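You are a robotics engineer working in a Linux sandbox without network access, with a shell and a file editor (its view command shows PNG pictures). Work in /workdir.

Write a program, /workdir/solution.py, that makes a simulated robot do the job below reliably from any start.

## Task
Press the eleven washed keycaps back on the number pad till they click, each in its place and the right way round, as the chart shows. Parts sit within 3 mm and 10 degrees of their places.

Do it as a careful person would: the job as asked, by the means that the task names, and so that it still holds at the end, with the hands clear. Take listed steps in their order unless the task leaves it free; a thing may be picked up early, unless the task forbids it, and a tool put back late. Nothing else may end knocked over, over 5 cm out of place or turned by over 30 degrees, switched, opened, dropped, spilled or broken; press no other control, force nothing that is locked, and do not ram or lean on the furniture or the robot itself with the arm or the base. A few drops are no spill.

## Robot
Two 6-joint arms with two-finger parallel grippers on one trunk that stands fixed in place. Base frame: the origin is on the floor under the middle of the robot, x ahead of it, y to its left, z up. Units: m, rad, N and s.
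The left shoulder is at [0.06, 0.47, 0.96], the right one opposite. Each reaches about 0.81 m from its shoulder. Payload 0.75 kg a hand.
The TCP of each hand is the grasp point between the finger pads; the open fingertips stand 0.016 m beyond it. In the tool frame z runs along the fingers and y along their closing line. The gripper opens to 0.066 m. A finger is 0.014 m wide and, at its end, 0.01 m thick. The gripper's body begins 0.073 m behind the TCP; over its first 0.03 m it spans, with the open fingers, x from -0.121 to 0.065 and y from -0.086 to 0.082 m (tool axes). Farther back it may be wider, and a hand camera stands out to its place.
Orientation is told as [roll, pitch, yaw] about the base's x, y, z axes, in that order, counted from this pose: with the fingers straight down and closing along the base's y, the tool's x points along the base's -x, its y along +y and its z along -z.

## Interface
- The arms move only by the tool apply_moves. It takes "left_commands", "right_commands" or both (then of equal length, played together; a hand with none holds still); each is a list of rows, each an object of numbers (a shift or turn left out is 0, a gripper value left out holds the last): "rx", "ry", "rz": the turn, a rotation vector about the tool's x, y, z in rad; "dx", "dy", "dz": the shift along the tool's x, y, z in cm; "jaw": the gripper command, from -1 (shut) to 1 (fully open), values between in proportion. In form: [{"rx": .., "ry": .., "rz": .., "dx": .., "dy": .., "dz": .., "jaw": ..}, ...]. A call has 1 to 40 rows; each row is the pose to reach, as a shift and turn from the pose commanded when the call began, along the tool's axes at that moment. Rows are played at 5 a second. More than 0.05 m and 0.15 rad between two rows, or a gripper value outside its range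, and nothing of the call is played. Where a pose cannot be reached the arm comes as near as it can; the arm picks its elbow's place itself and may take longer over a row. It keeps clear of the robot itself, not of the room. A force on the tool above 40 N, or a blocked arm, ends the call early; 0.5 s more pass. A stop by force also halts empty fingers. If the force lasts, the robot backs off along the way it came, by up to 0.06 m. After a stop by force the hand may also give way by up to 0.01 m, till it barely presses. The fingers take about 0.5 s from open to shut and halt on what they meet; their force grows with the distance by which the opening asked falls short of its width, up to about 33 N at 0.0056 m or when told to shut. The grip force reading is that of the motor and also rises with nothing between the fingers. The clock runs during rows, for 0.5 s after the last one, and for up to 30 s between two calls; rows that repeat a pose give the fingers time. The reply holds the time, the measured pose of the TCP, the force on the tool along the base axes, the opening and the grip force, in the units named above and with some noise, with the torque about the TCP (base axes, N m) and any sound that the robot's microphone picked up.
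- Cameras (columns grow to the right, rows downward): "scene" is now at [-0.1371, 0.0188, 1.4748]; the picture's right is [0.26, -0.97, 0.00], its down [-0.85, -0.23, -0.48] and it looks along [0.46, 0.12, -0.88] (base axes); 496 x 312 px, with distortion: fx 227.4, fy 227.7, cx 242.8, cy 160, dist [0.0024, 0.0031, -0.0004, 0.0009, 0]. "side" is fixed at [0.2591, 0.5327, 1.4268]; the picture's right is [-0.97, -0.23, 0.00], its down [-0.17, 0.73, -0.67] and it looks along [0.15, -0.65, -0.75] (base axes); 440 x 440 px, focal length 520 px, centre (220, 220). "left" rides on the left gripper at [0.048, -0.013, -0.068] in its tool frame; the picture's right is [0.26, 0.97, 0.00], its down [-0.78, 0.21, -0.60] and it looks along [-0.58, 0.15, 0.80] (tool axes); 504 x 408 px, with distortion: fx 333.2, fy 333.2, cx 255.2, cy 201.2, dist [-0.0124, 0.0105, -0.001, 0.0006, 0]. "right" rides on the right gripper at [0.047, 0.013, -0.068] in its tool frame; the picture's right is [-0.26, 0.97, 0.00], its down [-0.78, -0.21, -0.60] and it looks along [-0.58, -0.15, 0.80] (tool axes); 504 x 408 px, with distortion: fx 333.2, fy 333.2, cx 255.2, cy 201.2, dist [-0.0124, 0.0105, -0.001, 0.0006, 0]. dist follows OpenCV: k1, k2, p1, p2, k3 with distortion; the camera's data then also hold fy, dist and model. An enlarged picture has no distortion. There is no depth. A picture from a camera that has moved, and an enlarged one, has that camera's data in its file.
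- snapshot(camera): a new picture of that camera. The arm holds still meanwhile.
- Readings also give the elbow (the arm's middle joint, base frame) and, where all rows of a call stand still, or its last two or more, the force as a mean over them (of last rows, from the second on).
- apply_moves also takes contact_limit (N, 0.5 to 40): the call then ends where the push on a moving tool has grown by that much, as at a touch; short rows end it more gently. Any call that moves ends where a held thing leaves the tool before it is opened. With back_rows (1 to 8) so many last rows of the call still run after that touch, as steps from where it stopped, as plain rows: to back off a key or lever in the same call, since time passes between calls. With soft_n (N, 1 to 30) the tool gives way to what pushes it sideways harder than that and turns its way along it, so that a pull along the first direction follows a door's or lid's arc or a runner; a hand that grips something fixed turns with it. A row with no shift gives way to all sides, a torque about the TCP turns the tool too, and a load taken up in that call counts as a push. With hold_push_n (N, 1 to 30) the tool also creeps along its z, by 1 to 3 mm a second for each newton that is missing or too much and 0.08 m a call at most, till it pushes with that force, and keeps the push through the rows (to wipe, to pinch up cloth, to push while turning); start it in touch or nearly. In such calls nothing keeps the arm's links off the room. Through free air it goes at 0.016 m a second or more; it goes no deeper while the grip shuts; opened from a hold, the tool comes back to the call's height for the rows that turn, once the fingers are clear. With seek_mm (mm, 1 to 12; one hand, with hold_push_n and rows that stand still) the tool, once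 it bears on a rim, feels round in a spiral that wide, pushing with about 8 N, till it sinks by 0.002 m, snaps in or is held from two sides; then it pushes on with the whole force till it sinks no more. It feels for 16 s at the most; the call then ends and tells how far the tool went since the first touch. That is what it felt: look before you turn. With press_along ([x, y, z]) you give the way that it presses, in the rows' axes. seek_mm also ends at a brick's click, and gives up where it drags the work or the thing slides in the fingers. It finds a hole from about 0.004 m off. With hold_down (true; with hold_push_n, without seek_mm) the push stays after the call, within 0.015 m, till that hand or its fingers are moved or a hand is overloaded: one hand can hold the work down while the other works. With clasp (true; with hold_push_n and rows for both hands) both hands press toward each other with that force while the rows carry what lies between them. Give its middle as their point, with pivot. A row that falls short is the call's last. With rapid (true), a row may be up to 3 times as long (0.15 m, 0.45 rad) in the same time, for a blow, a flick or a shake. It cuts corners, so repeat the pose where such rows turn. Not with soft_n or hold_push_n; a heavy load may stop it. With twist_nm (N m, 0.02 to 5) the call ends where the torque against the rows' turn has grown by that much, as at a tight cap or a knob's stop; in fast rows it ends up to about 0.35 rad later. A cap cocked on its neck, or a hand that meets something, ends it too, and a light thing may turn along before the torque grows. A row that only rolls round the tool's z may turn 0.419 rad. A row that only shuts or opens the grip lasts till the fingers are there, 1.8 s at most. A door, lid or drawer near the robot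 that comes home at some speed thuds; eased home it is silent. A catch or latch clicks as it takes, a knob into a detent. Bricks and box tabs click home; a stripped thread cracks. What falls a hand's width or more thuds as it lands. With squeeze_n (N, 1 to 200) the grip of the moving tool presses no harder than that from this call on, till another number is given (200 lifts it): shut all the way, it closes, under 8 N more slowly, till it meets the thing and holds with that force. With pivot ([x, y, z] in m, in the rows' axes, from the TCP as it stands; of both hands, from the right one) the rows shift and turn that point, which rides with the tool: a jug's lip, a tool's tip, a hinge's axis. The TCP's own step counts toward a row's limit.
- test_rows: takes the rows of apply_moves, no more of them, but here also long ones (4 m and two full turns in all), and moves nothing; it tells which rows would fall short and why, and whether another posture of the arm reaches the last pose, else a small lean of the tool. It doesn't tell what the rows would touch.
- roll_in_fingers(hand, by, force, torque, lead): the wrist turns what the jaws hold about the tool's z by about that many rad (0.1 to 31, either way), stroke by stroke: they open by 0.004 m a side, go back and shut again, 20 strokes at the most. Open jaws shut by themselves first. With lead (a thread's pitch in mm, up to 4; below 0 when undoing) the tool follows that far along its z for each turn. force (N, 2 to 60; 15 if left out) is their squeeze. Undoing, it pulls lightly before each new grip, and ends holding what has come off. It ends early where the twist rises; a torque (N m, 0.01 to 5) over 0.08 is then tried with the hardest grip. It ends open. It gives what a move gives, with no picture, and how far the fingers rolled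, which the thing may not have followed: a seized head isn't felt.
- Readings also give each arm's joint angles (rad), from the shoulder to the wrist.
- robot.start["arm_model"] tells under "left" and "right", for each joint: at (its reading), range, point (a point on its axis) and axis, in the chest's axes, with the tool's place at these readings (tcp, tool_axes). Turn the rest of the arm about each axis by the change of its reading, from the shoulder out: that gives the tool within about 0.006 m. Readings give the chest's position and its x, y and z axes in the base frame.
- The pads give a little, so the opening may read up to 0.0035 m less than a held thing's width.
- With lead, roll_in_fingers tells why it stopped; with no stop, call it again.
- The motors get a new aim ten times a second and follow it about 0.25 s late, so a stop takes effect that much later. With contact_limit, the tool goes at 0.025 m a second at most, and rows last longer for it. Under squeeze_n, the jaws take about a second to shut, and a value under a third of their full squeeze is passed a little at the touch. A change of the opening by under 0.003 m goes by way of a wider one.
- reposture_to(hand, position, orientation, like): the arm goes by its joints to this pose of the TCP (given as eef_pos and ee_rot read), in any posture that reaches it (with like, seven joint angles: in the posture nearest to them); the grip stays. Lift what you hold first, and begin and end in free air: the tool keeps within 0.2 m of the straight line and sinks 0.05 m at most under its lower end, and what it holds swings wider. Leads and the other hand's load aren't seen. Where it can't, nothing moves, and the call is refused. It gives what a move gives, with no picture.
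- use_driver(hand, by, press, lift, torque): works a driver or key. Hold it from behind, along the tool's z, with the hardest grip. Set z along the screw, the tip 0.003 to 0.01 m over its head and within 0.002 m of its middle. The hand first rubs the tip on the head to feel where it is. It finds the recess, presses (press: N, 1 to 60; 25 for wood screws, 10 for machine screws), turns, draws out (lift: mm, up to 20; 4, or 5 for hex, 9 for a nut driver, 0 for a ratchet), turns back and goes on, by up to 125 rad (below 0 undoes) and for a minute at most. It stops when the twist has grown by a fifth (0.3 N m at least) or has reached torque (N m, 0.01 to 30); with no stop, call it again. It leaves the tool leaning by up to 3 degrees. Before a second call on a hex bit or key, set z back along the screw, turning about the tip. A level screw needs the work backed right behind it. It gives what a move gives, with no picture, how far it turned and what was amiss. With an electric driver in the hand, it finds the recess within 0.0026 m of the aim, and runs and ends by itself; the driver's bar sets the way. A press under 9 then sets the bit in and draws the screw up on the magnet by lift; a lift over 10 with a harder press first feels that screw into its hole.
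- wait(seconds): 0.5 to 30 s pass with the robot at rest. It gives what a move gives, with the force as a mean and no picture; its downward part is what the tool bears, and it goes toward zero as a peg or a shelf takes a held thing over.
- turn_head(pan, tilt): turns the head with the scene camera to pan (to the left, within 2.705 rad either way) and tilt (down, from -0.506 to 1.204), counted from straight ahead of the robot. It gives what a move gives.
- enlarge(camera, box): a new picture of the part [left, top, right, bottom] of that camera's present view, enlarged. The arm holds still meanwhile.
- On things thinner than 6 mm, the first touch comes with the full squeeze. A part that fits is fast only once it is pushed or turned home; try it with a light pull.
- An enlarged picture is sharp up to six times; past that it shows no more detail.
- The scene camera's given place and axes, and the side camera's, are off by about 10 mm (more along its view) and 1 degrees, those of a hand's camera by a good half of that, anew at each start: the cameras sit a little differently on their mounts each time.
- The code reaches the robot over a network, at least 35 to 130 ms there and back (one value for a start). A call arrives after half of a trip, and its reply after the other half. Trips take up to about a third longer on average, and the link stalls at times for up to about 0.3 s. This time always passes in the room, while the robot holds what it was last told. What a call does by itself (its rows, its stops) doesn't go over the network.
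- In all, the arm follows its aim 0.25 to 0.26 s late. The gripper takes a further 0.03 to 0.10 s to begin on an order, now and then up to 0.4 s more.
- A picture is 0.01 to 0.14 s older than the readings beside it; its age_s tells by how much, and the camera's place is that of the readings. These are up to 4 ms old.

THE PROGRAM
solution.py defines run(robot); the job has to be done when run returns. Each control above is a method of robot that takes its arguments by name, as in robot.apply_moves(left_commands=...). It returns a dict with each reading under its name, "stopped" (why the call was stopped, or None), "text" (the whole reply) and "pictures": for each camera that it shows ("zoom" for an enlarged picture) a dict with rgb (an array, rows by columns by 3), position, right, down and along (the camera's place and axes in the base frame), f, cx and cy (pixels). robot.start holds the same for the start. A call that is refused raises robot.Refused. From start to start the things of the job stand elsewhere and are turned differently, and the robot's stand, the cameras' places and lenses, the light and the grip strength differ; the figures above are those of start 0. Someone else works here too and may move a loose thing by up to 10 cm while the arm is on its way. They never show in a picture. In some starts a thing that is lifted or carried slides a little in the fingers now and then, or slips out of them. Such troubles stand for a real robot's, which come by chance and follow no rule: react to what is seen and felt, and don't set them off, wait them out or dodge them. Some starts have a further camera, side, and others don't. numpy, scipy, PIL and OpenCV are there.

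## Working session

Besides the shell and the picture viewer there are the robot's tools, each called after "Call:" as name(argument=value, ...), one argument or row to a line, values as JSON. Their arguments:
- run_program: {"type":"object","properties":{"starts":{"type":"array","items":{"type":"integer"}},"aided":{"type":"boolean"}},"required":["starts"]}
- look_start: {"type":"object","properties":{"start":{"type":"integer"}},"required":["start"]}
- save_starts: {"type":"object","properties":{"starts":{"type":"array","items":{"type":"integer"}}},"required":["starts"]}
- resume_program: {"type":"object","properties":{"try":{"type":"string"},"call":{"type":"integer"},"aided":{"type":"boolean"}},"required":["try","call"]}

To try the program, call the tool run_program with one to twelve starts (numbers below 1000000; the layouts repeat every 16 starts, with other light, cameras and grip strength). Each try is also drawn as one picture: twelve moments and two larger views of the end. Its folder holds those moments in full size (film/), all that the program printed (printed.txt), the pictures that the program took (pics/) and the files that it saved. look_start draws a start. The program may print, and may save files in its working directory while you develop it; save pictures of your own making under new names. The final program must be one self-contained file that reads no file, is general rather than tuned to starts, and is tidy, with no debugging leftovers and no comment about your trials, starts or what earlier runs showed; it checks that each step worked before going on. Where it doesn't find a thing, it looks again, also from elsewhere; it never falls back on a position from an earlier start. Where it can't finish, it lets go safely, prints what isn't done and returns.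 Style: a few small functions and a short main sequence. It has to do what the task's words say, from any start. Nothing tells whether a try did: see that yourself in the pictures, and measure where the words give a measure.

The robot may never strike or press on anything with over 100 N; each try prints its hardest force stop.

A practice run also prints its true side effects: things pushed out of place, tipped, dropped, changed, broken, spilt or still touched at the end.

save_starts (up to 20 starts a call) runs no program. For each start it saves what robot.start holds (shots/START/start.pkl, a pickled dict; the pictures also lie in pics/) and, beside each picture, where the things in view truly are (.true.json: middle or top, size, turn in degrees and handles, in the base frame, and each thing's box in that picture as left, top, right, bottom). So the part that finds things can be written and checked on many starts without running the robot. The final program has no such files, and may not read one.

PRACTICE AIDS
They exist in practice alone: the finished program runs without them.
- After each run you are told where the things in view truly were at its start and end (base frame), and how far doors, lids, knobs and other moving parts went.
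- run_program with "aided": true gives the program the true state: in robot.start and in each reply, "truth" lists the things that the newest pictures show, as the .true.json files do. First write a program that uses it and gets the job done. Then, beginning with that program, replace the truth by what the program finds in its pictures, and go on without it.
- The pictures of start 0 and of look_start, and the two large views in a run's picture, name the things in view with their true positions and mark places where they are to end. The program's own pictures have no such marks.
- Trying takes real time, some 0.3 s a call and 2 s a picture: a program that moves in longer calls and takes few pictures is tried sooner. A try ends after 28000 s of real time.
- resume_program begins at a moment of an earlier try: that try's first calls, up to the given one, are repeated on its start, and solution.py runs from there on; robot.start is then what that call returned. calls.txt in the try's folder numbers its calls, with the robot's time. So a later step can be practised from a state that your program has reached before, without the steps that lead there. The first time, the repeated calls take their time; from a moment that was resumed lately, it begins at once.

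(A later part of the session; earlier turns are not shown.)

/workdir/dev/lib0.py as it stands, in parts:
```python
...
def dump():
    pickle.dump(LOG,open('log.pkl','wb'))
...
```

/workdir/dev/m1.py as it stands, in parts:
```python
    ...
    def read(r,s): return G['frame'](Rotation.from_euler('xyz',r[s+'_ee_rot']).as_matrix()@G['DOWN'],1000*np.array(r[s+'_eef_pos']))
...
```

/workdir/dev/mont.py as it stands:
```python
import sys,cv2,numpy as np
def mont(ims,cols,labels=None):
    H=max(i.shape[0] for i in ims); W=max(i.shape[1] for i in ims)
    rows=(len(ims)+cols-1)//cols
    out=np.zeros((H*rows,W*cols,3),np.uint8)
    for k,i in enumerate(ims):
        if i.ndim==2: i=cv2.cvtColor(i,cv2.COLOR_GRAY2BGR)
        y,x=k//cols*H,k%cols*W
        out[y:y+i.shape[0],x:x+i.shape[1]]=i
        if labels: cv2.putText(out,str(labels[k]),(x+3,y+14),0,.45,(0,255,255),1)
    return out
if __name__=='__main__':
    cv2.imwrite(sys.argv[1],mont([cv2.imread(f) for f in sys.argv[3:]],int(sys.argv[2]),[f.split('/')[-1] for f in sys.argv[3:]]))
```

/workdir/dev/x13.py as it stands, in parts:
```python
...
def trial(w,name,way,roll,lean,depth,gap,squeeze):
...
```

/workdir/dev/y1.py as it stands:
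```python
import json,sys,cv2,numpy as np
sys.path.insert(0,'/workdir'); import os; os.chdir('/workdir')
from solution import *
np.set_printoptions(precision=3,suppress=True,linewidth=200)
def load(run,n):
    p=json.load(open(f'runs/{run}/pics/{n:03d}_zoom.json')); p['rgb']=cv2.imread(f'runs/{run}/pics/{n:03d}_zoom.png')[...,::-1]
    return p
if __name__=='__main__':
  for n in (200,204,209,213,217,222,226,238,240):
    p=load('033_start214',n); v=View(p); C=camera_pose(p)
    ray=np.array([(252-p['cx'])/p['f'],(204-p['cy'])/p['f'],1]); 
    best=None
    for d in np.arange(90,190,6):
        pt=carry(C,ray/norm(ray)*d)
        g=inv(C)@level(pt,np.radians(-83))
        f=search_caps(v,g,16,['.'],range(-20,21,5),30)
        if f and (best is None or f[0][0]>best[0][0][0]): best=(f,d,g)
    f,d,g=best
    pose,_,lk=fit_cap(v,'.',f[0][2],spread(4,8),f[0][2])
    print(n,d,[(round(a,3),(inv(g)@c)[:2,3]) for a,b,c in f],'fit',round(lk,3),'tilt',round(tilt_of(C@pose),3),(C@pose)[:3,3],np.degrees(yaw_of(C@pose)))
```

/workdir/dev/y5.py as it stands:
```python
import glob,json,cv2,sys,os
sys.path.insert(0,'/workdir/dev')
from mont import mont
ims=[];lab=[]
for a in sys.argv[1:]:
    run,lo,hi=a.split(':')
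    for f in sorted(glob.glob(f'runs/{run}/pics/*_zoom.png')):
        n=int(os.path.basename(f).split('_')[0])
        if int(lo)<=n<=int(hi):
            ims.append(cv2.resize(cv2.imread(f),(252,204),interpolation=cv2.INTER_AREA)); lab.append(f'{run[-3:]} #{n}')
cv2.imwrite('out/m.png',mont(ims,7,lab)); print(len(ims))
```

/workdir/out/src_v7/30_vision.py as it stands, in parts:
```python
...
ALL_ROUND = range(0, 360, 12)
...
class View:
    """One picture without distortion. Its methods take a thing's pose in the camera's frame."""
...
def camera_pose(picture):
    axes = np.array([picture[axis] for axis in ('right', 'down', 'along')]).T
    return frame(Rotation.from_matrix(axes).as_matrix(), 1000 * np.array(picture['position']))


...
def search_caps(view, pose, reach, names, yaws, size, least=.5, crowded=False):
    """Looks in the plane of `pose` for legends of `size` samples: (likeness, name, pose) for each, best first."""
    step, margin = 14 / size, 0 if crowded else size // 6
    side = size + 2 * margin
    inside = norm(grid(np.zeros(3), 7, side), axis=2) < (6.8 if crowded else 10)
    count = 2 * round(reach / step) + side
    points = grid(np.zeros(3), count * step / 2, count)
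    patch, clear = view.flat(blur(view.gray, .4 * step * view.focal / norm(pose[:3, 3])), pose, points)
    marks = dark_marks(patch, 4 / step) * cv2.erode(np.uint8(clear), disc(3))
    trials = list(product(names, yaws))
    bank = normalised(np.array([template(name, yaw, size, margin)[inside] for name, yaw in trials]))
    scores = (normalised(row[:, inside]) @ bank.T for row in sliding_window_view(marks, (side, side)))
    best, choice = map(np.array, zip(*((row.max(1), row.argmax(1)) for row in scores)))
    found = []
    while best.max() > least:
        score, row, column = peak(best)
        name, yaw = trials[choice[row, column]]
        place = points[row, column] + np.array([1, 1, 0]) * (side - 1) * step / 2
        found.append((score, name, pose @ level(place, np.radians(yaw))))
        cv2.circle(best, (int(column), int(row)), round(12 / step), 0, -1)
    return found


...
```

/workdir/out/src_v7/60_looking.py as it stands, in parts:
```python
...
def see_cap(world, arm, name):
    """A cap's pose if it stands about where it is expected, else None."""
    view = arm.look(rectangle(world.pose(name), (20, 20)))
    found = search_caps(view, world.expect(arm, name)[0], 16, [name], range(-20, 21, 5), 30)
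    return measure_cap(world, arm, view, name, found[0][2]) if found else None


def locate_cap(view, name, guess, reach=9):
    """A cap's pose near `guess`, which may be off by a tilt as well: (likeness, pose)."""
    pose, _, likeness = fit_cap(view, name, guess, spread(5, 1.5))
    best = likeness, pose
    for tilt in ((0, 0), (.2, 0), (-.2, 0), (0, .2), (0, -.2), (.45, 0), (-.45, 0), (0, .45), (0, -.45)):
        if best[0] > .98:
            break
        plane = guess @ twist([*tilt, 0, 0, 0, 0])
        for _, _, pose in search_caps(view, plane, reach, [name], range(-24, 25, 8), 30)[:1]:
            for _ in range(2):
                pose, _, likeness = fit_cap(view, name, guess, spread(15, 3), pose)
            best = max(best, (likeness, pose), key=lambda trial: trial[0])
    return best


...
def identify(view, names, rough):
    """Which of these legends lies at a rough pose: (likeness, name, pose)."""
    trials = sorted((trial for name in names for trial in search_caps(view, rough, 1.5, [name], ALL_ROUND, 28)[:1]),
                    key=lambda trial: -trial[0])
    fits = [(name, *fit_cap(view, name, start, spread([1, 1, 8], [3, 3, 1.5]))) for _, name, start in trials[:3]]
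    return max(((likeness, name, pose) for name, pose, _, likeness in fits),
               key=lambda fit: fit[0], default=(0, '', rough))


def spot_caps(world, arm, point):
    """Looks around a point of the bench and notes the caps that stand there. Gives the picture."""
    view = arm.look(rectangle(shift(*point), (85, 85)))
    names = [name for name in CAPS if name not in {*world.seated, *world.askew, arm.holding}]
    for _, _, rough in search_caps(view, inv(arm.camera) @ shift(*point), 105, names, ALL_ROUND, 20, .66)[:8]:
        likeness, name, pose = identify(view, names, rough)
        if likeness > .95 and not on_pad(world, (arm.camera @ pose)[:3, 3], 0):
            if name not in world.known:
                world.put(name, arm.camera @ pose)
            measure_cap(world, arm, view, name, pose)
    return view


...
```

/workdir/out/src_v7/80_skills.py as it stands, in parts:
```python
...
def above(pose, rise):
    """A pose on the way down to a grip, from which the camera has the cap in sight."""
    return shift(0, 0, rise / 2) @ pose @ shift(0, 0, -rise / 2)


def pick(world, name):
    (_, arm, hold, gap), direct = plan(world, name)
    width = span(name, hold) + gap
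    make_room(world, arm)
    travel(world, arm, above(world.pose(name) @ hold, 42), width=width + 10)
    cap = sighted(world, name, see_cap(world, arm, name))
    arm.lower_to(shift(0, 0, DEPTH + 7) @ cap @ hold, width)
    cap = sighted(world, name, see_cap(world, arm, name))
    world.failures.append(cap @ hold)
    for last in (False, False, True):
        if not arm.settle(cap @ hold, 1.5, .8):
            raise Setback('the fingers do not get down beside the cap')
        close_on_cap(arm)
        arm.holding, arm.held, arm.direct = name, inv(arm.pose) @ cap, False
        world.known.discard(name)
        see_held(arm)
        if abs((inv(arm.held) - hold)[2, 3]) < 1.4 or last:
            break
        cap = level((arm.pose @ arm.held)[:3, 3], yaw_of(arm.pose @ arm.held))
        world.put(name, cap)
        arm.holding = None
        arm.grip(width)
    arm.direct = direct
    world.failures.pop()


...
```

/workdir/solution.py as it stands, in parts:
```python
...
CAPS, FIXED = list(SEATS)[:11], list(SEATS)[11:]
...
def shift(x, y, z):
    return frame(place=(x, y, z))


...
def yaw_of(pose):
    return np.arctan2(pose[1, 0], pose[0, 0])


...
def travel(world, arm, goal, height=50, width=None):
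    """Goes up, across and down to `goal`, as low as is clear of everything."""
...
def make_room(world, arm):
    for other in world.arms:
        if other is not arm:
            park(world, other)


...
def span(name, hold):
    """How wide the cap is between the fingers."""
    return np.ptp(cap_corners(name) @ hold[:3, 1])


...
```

View /workdir/out/m.png

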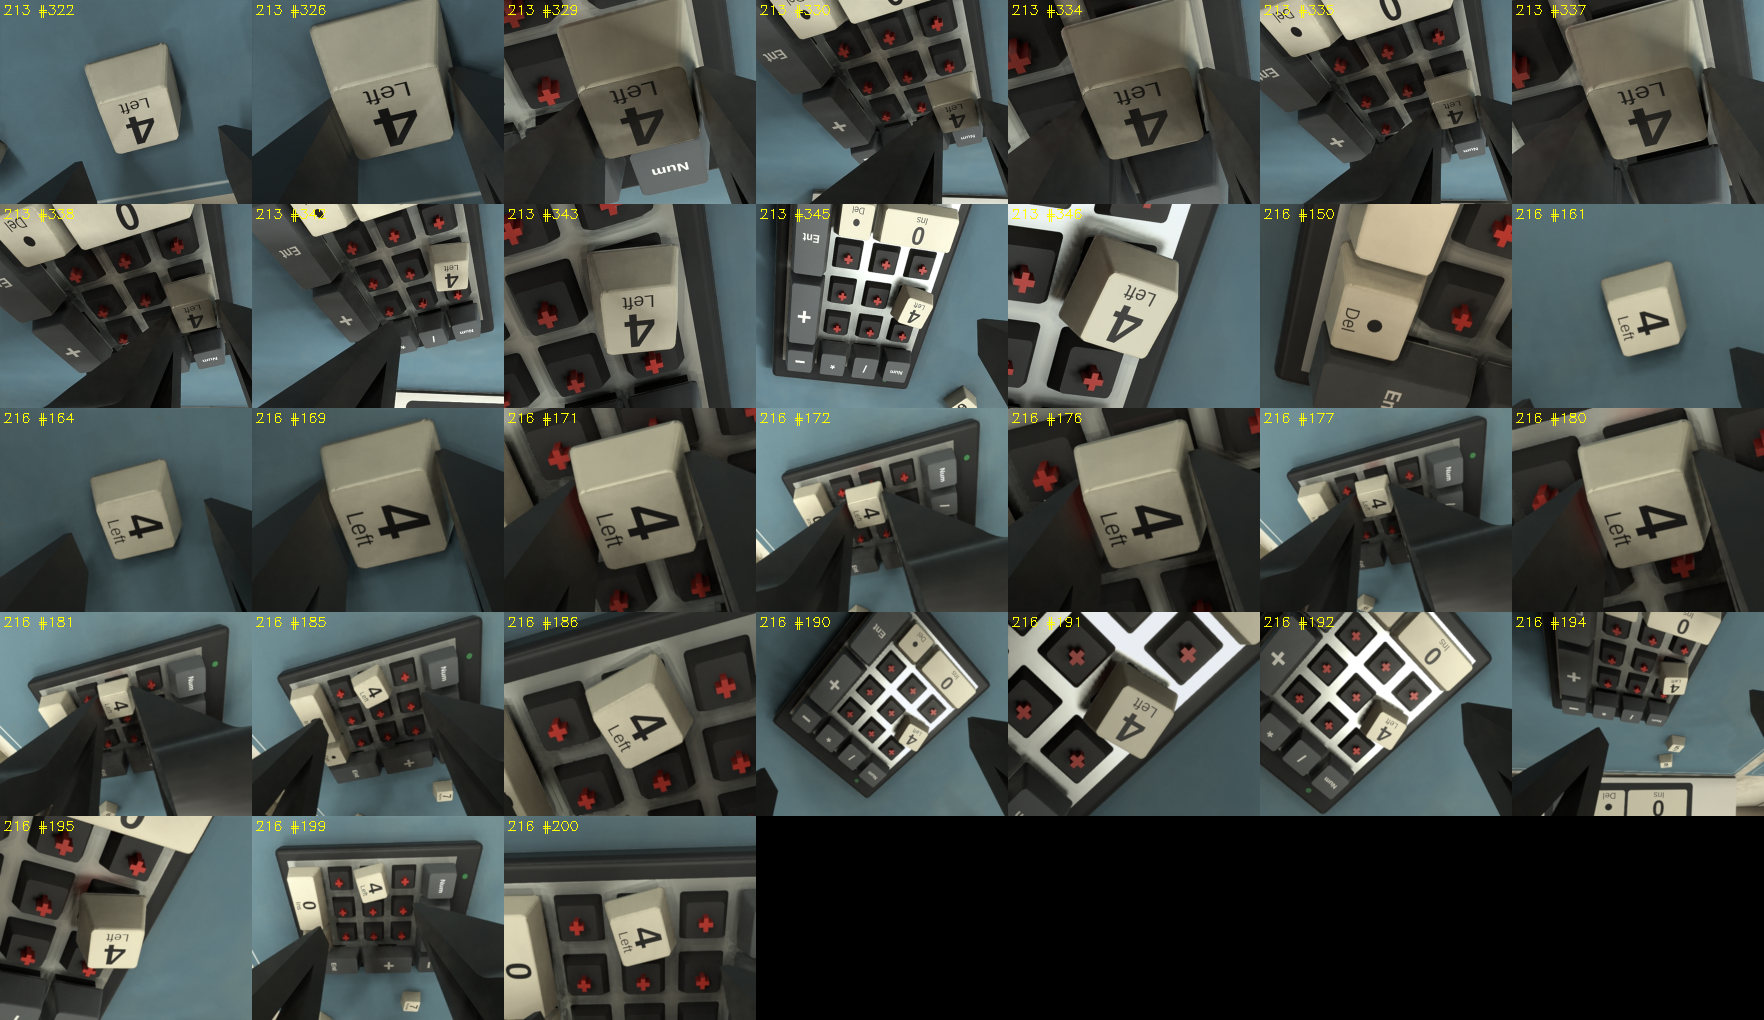

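```bash
cd /workdir; sed -n '125,150p' runs/032_start208/calls.txt | cut -c1-60 | tr '\n' ';'; python3 dev/y5.py 032_start208:140:215
```

```text
125 226.8 s apply_moves;126 226.9 s enlarge;127 229.0 s apply_moves;128 229.2 s enlarge;129 231.3 s apply_moves;130 233.3 s apply_moves;131 235.3 s apply_moves;132 237.5 s apply_moves;133 238.3 s apply_moves;134 238.4 s enlarge;135 243.2 s apply_moves;136 245.3 s apply_moves;137 245.4 s enlarge;138 249.1 s apply_moves;139 251.2 s apply_moves;140 253.4 s apply_moves;141 255.5 s apply_moves;142 256.8 s apply_moves;143 258.9 s apply_moves;144 263.6 s apply_moves;145 264.8 s apply_moves;146 264.9 s enlarge;147 267.0 s apply_moves;148 267.1 s enlarge;149 269.2 s apply_moves;150 271.4 s apply_moves;20
```

View /workdir/out/m.png

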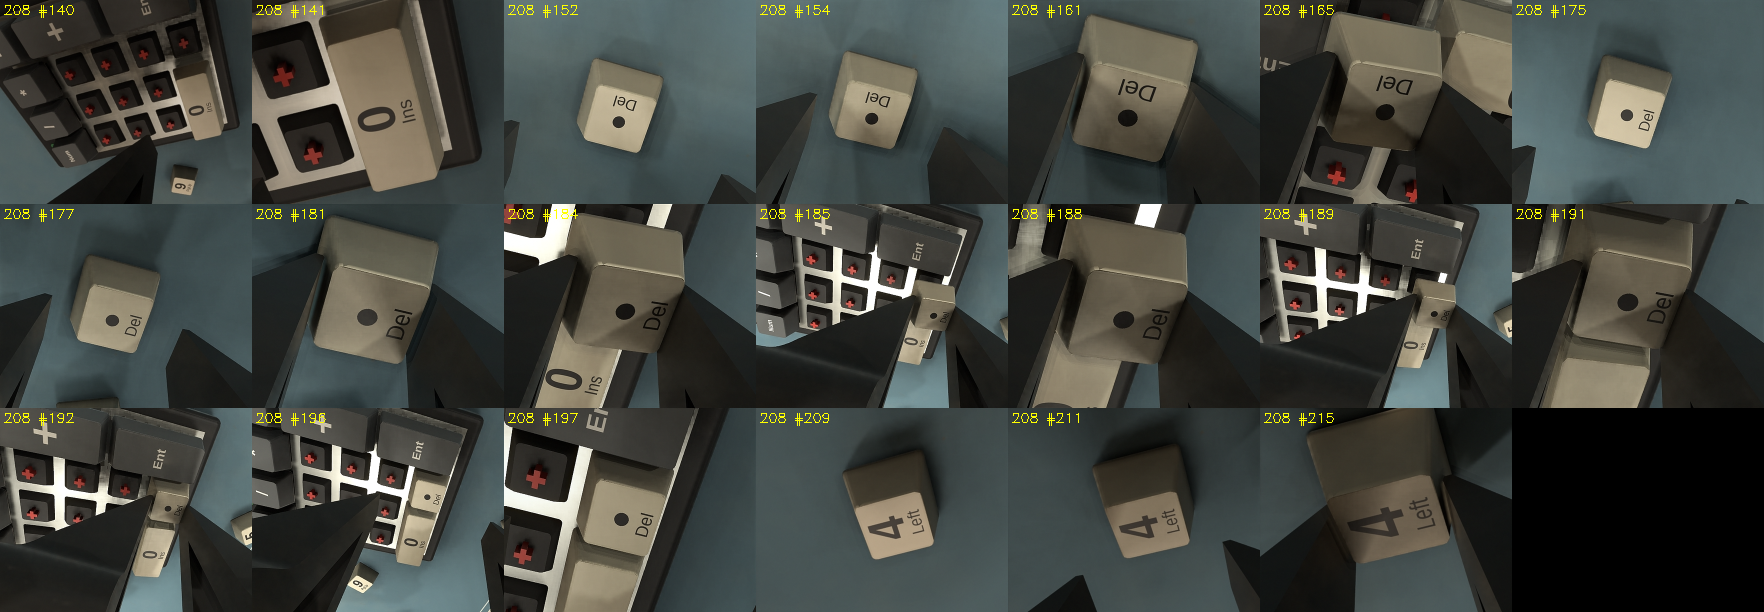

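```bash
cd /workdir; python3 - <<'E'
import re
def sub(f,a,b):
    s=open(f).read(); assert s.count(a)==1,(f,a); open(f,'w').write(s.replace(a,b))
sub('src/60_looking.py',"range(-20, 21, 5), 30)","range(-20, 21, 5), 30, crowded=True)")
sub('src/60_looking.py',"range(-24, 25, 8), 30)[:1]","range(-24, 25, 8), 30, crowded=True)[:1]")
sub('src/60_looking.py',"""    trials = sorted((trial for name in names for trial in search_caps(view, rough, 1.5, [name], ALL_ROUND, 28)[:1]),
                    key=lambda trial: -trial[0])
""","""    trials = [trial for name in names for trial in search_caps(view, rough, 1.5, [name], ALL_ROUND, 28, .4)[:1]]
    trials.sort(key=lambda trial: -trial[0])
""")
sub('src/60_looking.py',"ALL_ROUND, 20, .66)[:8]","ALL_ROUND, 20, .6)[:12]")
sub('src/80_skills.py',"""    width = span(name, hold) + gap
    make_room(world, arm)
    travel(world, arm, above(world.pose(name) @ hold, 42), width=width + 10)
""","""    width = span(name, hold) + gap
    world.failures.append(world.pose(name) @ hold)
    make_room(world, arm)
    travel(world, arm, above(world.pose(name) @ hold, 42), width=width + 10)
""")
sub('src/80_skills.py',"""    world.failures.append(cap @ hold)
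    for last""","""    for last""")
sub('src/30_vision.py','''    """Looks in the plane of `pose` for legends of `size` samples: (likeness, name, pose) for each, best first."""
''','''    """Looks in the plane of `pose` for legends of `size` samples: (likeness, name, pose) for each, best first.

    Unless `crowded`, the ground around a legend has to be blank as well.
    """
''')
E
cat src/[1-9]*.py > solution.py; python3 dev/lint.py; diff solution.py out/final_v3.py
cat > dev/y6.py <<'E'
# all wide pictures of the last runs: what does identify accept with the wider candidate list, and how near do wrong ones come?
from y1 import *
import glob,time
from multiprocessing import Pool
def one(run):
    out=[]
    fs=sorted(glob.glob(f'runs/{run}/pics/*_zoom.json'))
    for f in fs[20:60]:
        n=int(f.split('/')[-1].split('_')[0]); p=load(run,n); C=camera_pose(p)
        if not(C[2,3]>960 and p['f']>420): continue
        v=View(p); ray=C[:3,:3]@np.array([(252-p['cx'])/p['f'],(204-p['cy'])/p['f'],1])
        pt=C[:3,3]+ray*(752-C[2,3])/ray[2]; t=time.process_time()
        for k,(a,b,c) in enumerate(search_caps(v,inv(C)@shift(*pt),105,CAPS,ALL_ROUND,20,.6)[:12]):
            lk,nm,pose=identify(v,CAPS,c)
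            out.append((run,n,k,float(a),nm,float(lk),*(C@pose)[:3,3],np.degrees(yaw_of(C@pose))))
    return out
if __name__=='__main__':
    runs=[r.split('/')[1] for r in sorted(glob.glob('runs/03[23]_*'))]
    R=sum(Pool(2).map(one,runs),[])
    import pickle; pickle.dump(R,open('out/y6.pkl','wb'))
    print(len(R),'accepted',sum(r[5]>.95 for r in R))
    for r in R:
        if r[5]>.89 and (r[3]<.68 or r[2]>7): print(r[0][-3:],*r[1:3],'%.2f %s %.3f'%r[3:6],np.round(r[6:]))
E
cd dev; export OMP_NUM_THREADS=1 OPENBLAS_NUM_THREADS=1; time python3 y6.py
```

```text
unused globals ['run']
long lines []
394,397c394
<     """Looks in the plane of `pose` for legends of `size` samples: (likeness, name, pose) for each, best first.
< 
<     Unless `crowded`, the ground around a legend has to be blank as well.
<     """
---
>     """Looks in the plane of `pose` for legends of `size` samples: (likeness, name, pose) for each, best first."""
1178c1175
<     found = search_caps(view, world.expect(arm, name)[0], 16, [name], range(-20, 21, 5), 30, crowded=True)
---
>     found = search_caps(view, world.expect(arm, name)[0], 16, [name], range(-20, 21, 5), 30)
1190c1187
<         for _, _, pose in search_caps(view, plane, reach, [name], range(-24, 25, 8), 30, crowded=True)[:1]:
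---
>         for _, _, pose in search_caps(view, plane, reach, [name], range(-24, 25, 8), 30)[:1]:
1209,1210c1206,1207
<     trials = [trial for name in names for trial in search_caps(view, rough, 1.5, [name], ALL_ROUND, 28, .4)[:1]]
<     trials.sort(key=lambda trial: -trial[0])
---
>     trials = sorted((trial for name in names for trial in search_caps(view, rough, 1.5, [name], ALL_ROUND, 28)[:1]),
>                     key=lambda trial: -trial[0])
1220c1217
<     for _, _, rough in search_caps(view, inv(arm.camera) @ shift(*point), 105, names, ALL_ROUND, 20, .6)[:12]:
---
>     for _, _, rough in search_caps(view, inv(arm.camera) @ shift(*point), 105, names, ALL_ROUND, 20, .66)[:8]:
1570d1566
<     world.failures.append(world.pose(name) @ hold)
1575a1572
>     world.failures.append(cap @ hold)
1275 accepted 245
210 81 9 0.63 7 0.977 [ 377. -218.  752.  169.]
212 139 5 0.63 2 0.967 [ 422. -108.  751.  146.]
219 81 4 0.67 7 0.966 [ 362. -233.  753.  -47.]
real	1m40.273s
user	3m16.890s
sys	0m0.371s
```

```bash
cd /workdir; python3 - <<'E'
import pickle,numpy as np,collections
R=pickle.load(open('out/y6.pkl','rb'))
G=collections.defaultdict(list)
for r in R:
    if r[5]>.95: G[r[0],r[4]].append(r)
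for k,g in G.items():
    P=np.array([r[6:8] for r in g])
    if np.ptp(P,axis=0).max()>45: print(k,[(r[1],round(r[5],3),np.round(r[6:]).tolist()) for r in g])
# near misses that are not the cap named
for r in R:
    if .9<r[5]<=.95:
        g=G.get((r[0],r[4]),[])
        if not any(np.hypot(r[6]-q[6],r[7]-q[7])<45 for q in g): print('near',r[0][-3:],r[1],r[4],round(r[5],3),np.round(r[6:]))
E
```

```text
('032_start208', '6') [(50, 0.987, [417.0, -177.0, 751.0, 148.0]), (85, 0.959, [395.0, 57.0, 752.0, 64.0]), (95, 0.969, [417.0, -174.0, 751.0, 147.0])]
('032_start209', '0') [(75, 0.989, [561.0, -197.0, 752.0, -126.0]), (92, 0.989, [505.0, -268.0, 752.0, -124.0])]
('032_start213', '0') [(76, 0.954, [539.0, -154.0, 751.0, -88.0]), (158, 0.988, [472.0, -128.0, 751.0, -177.0])]
('033_start222', '6') [(65, 0.967, [295.0, 35.0, 752.0, -142.0]), (72, 0.957, [524.0, 233.0, 752.0, 44.0])]
near 209 86 9 0.934 [ 535. -315.  751. -175.]
near 211 74 2 0.923 [236. -38. 751.  11.]
near 212 63 6 0.922 [474.  73. 752.  24.]
near 212 72 4 0.913 [301. -20. 752.  95.]
near 212 110 4 0.943 [302. -10. 751.  94.]
near 212 116 6 0.95 [477.  72. 752.  25.]
near 215 81 2 0.935 [ 245. -177.  752.  -77.]
near 217 70 6 0.939 [307. 113. 752.  33.]
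near 220 51 9 0.919 [ 478. -189.  751.  116.]
near 220 51 2 0.925 [ 523. -187.  751.   53.]
near 220 88 5 0.938 [396. -52. 752.  34.]
near 220 98 8 0.93 [ 505.  128.  752. -116.]
near 220 103 6 0.911 [ 474. -192.  751.  -66.]
near 220 103 2 0.922 [ 522. -188.  751.   54.]
```

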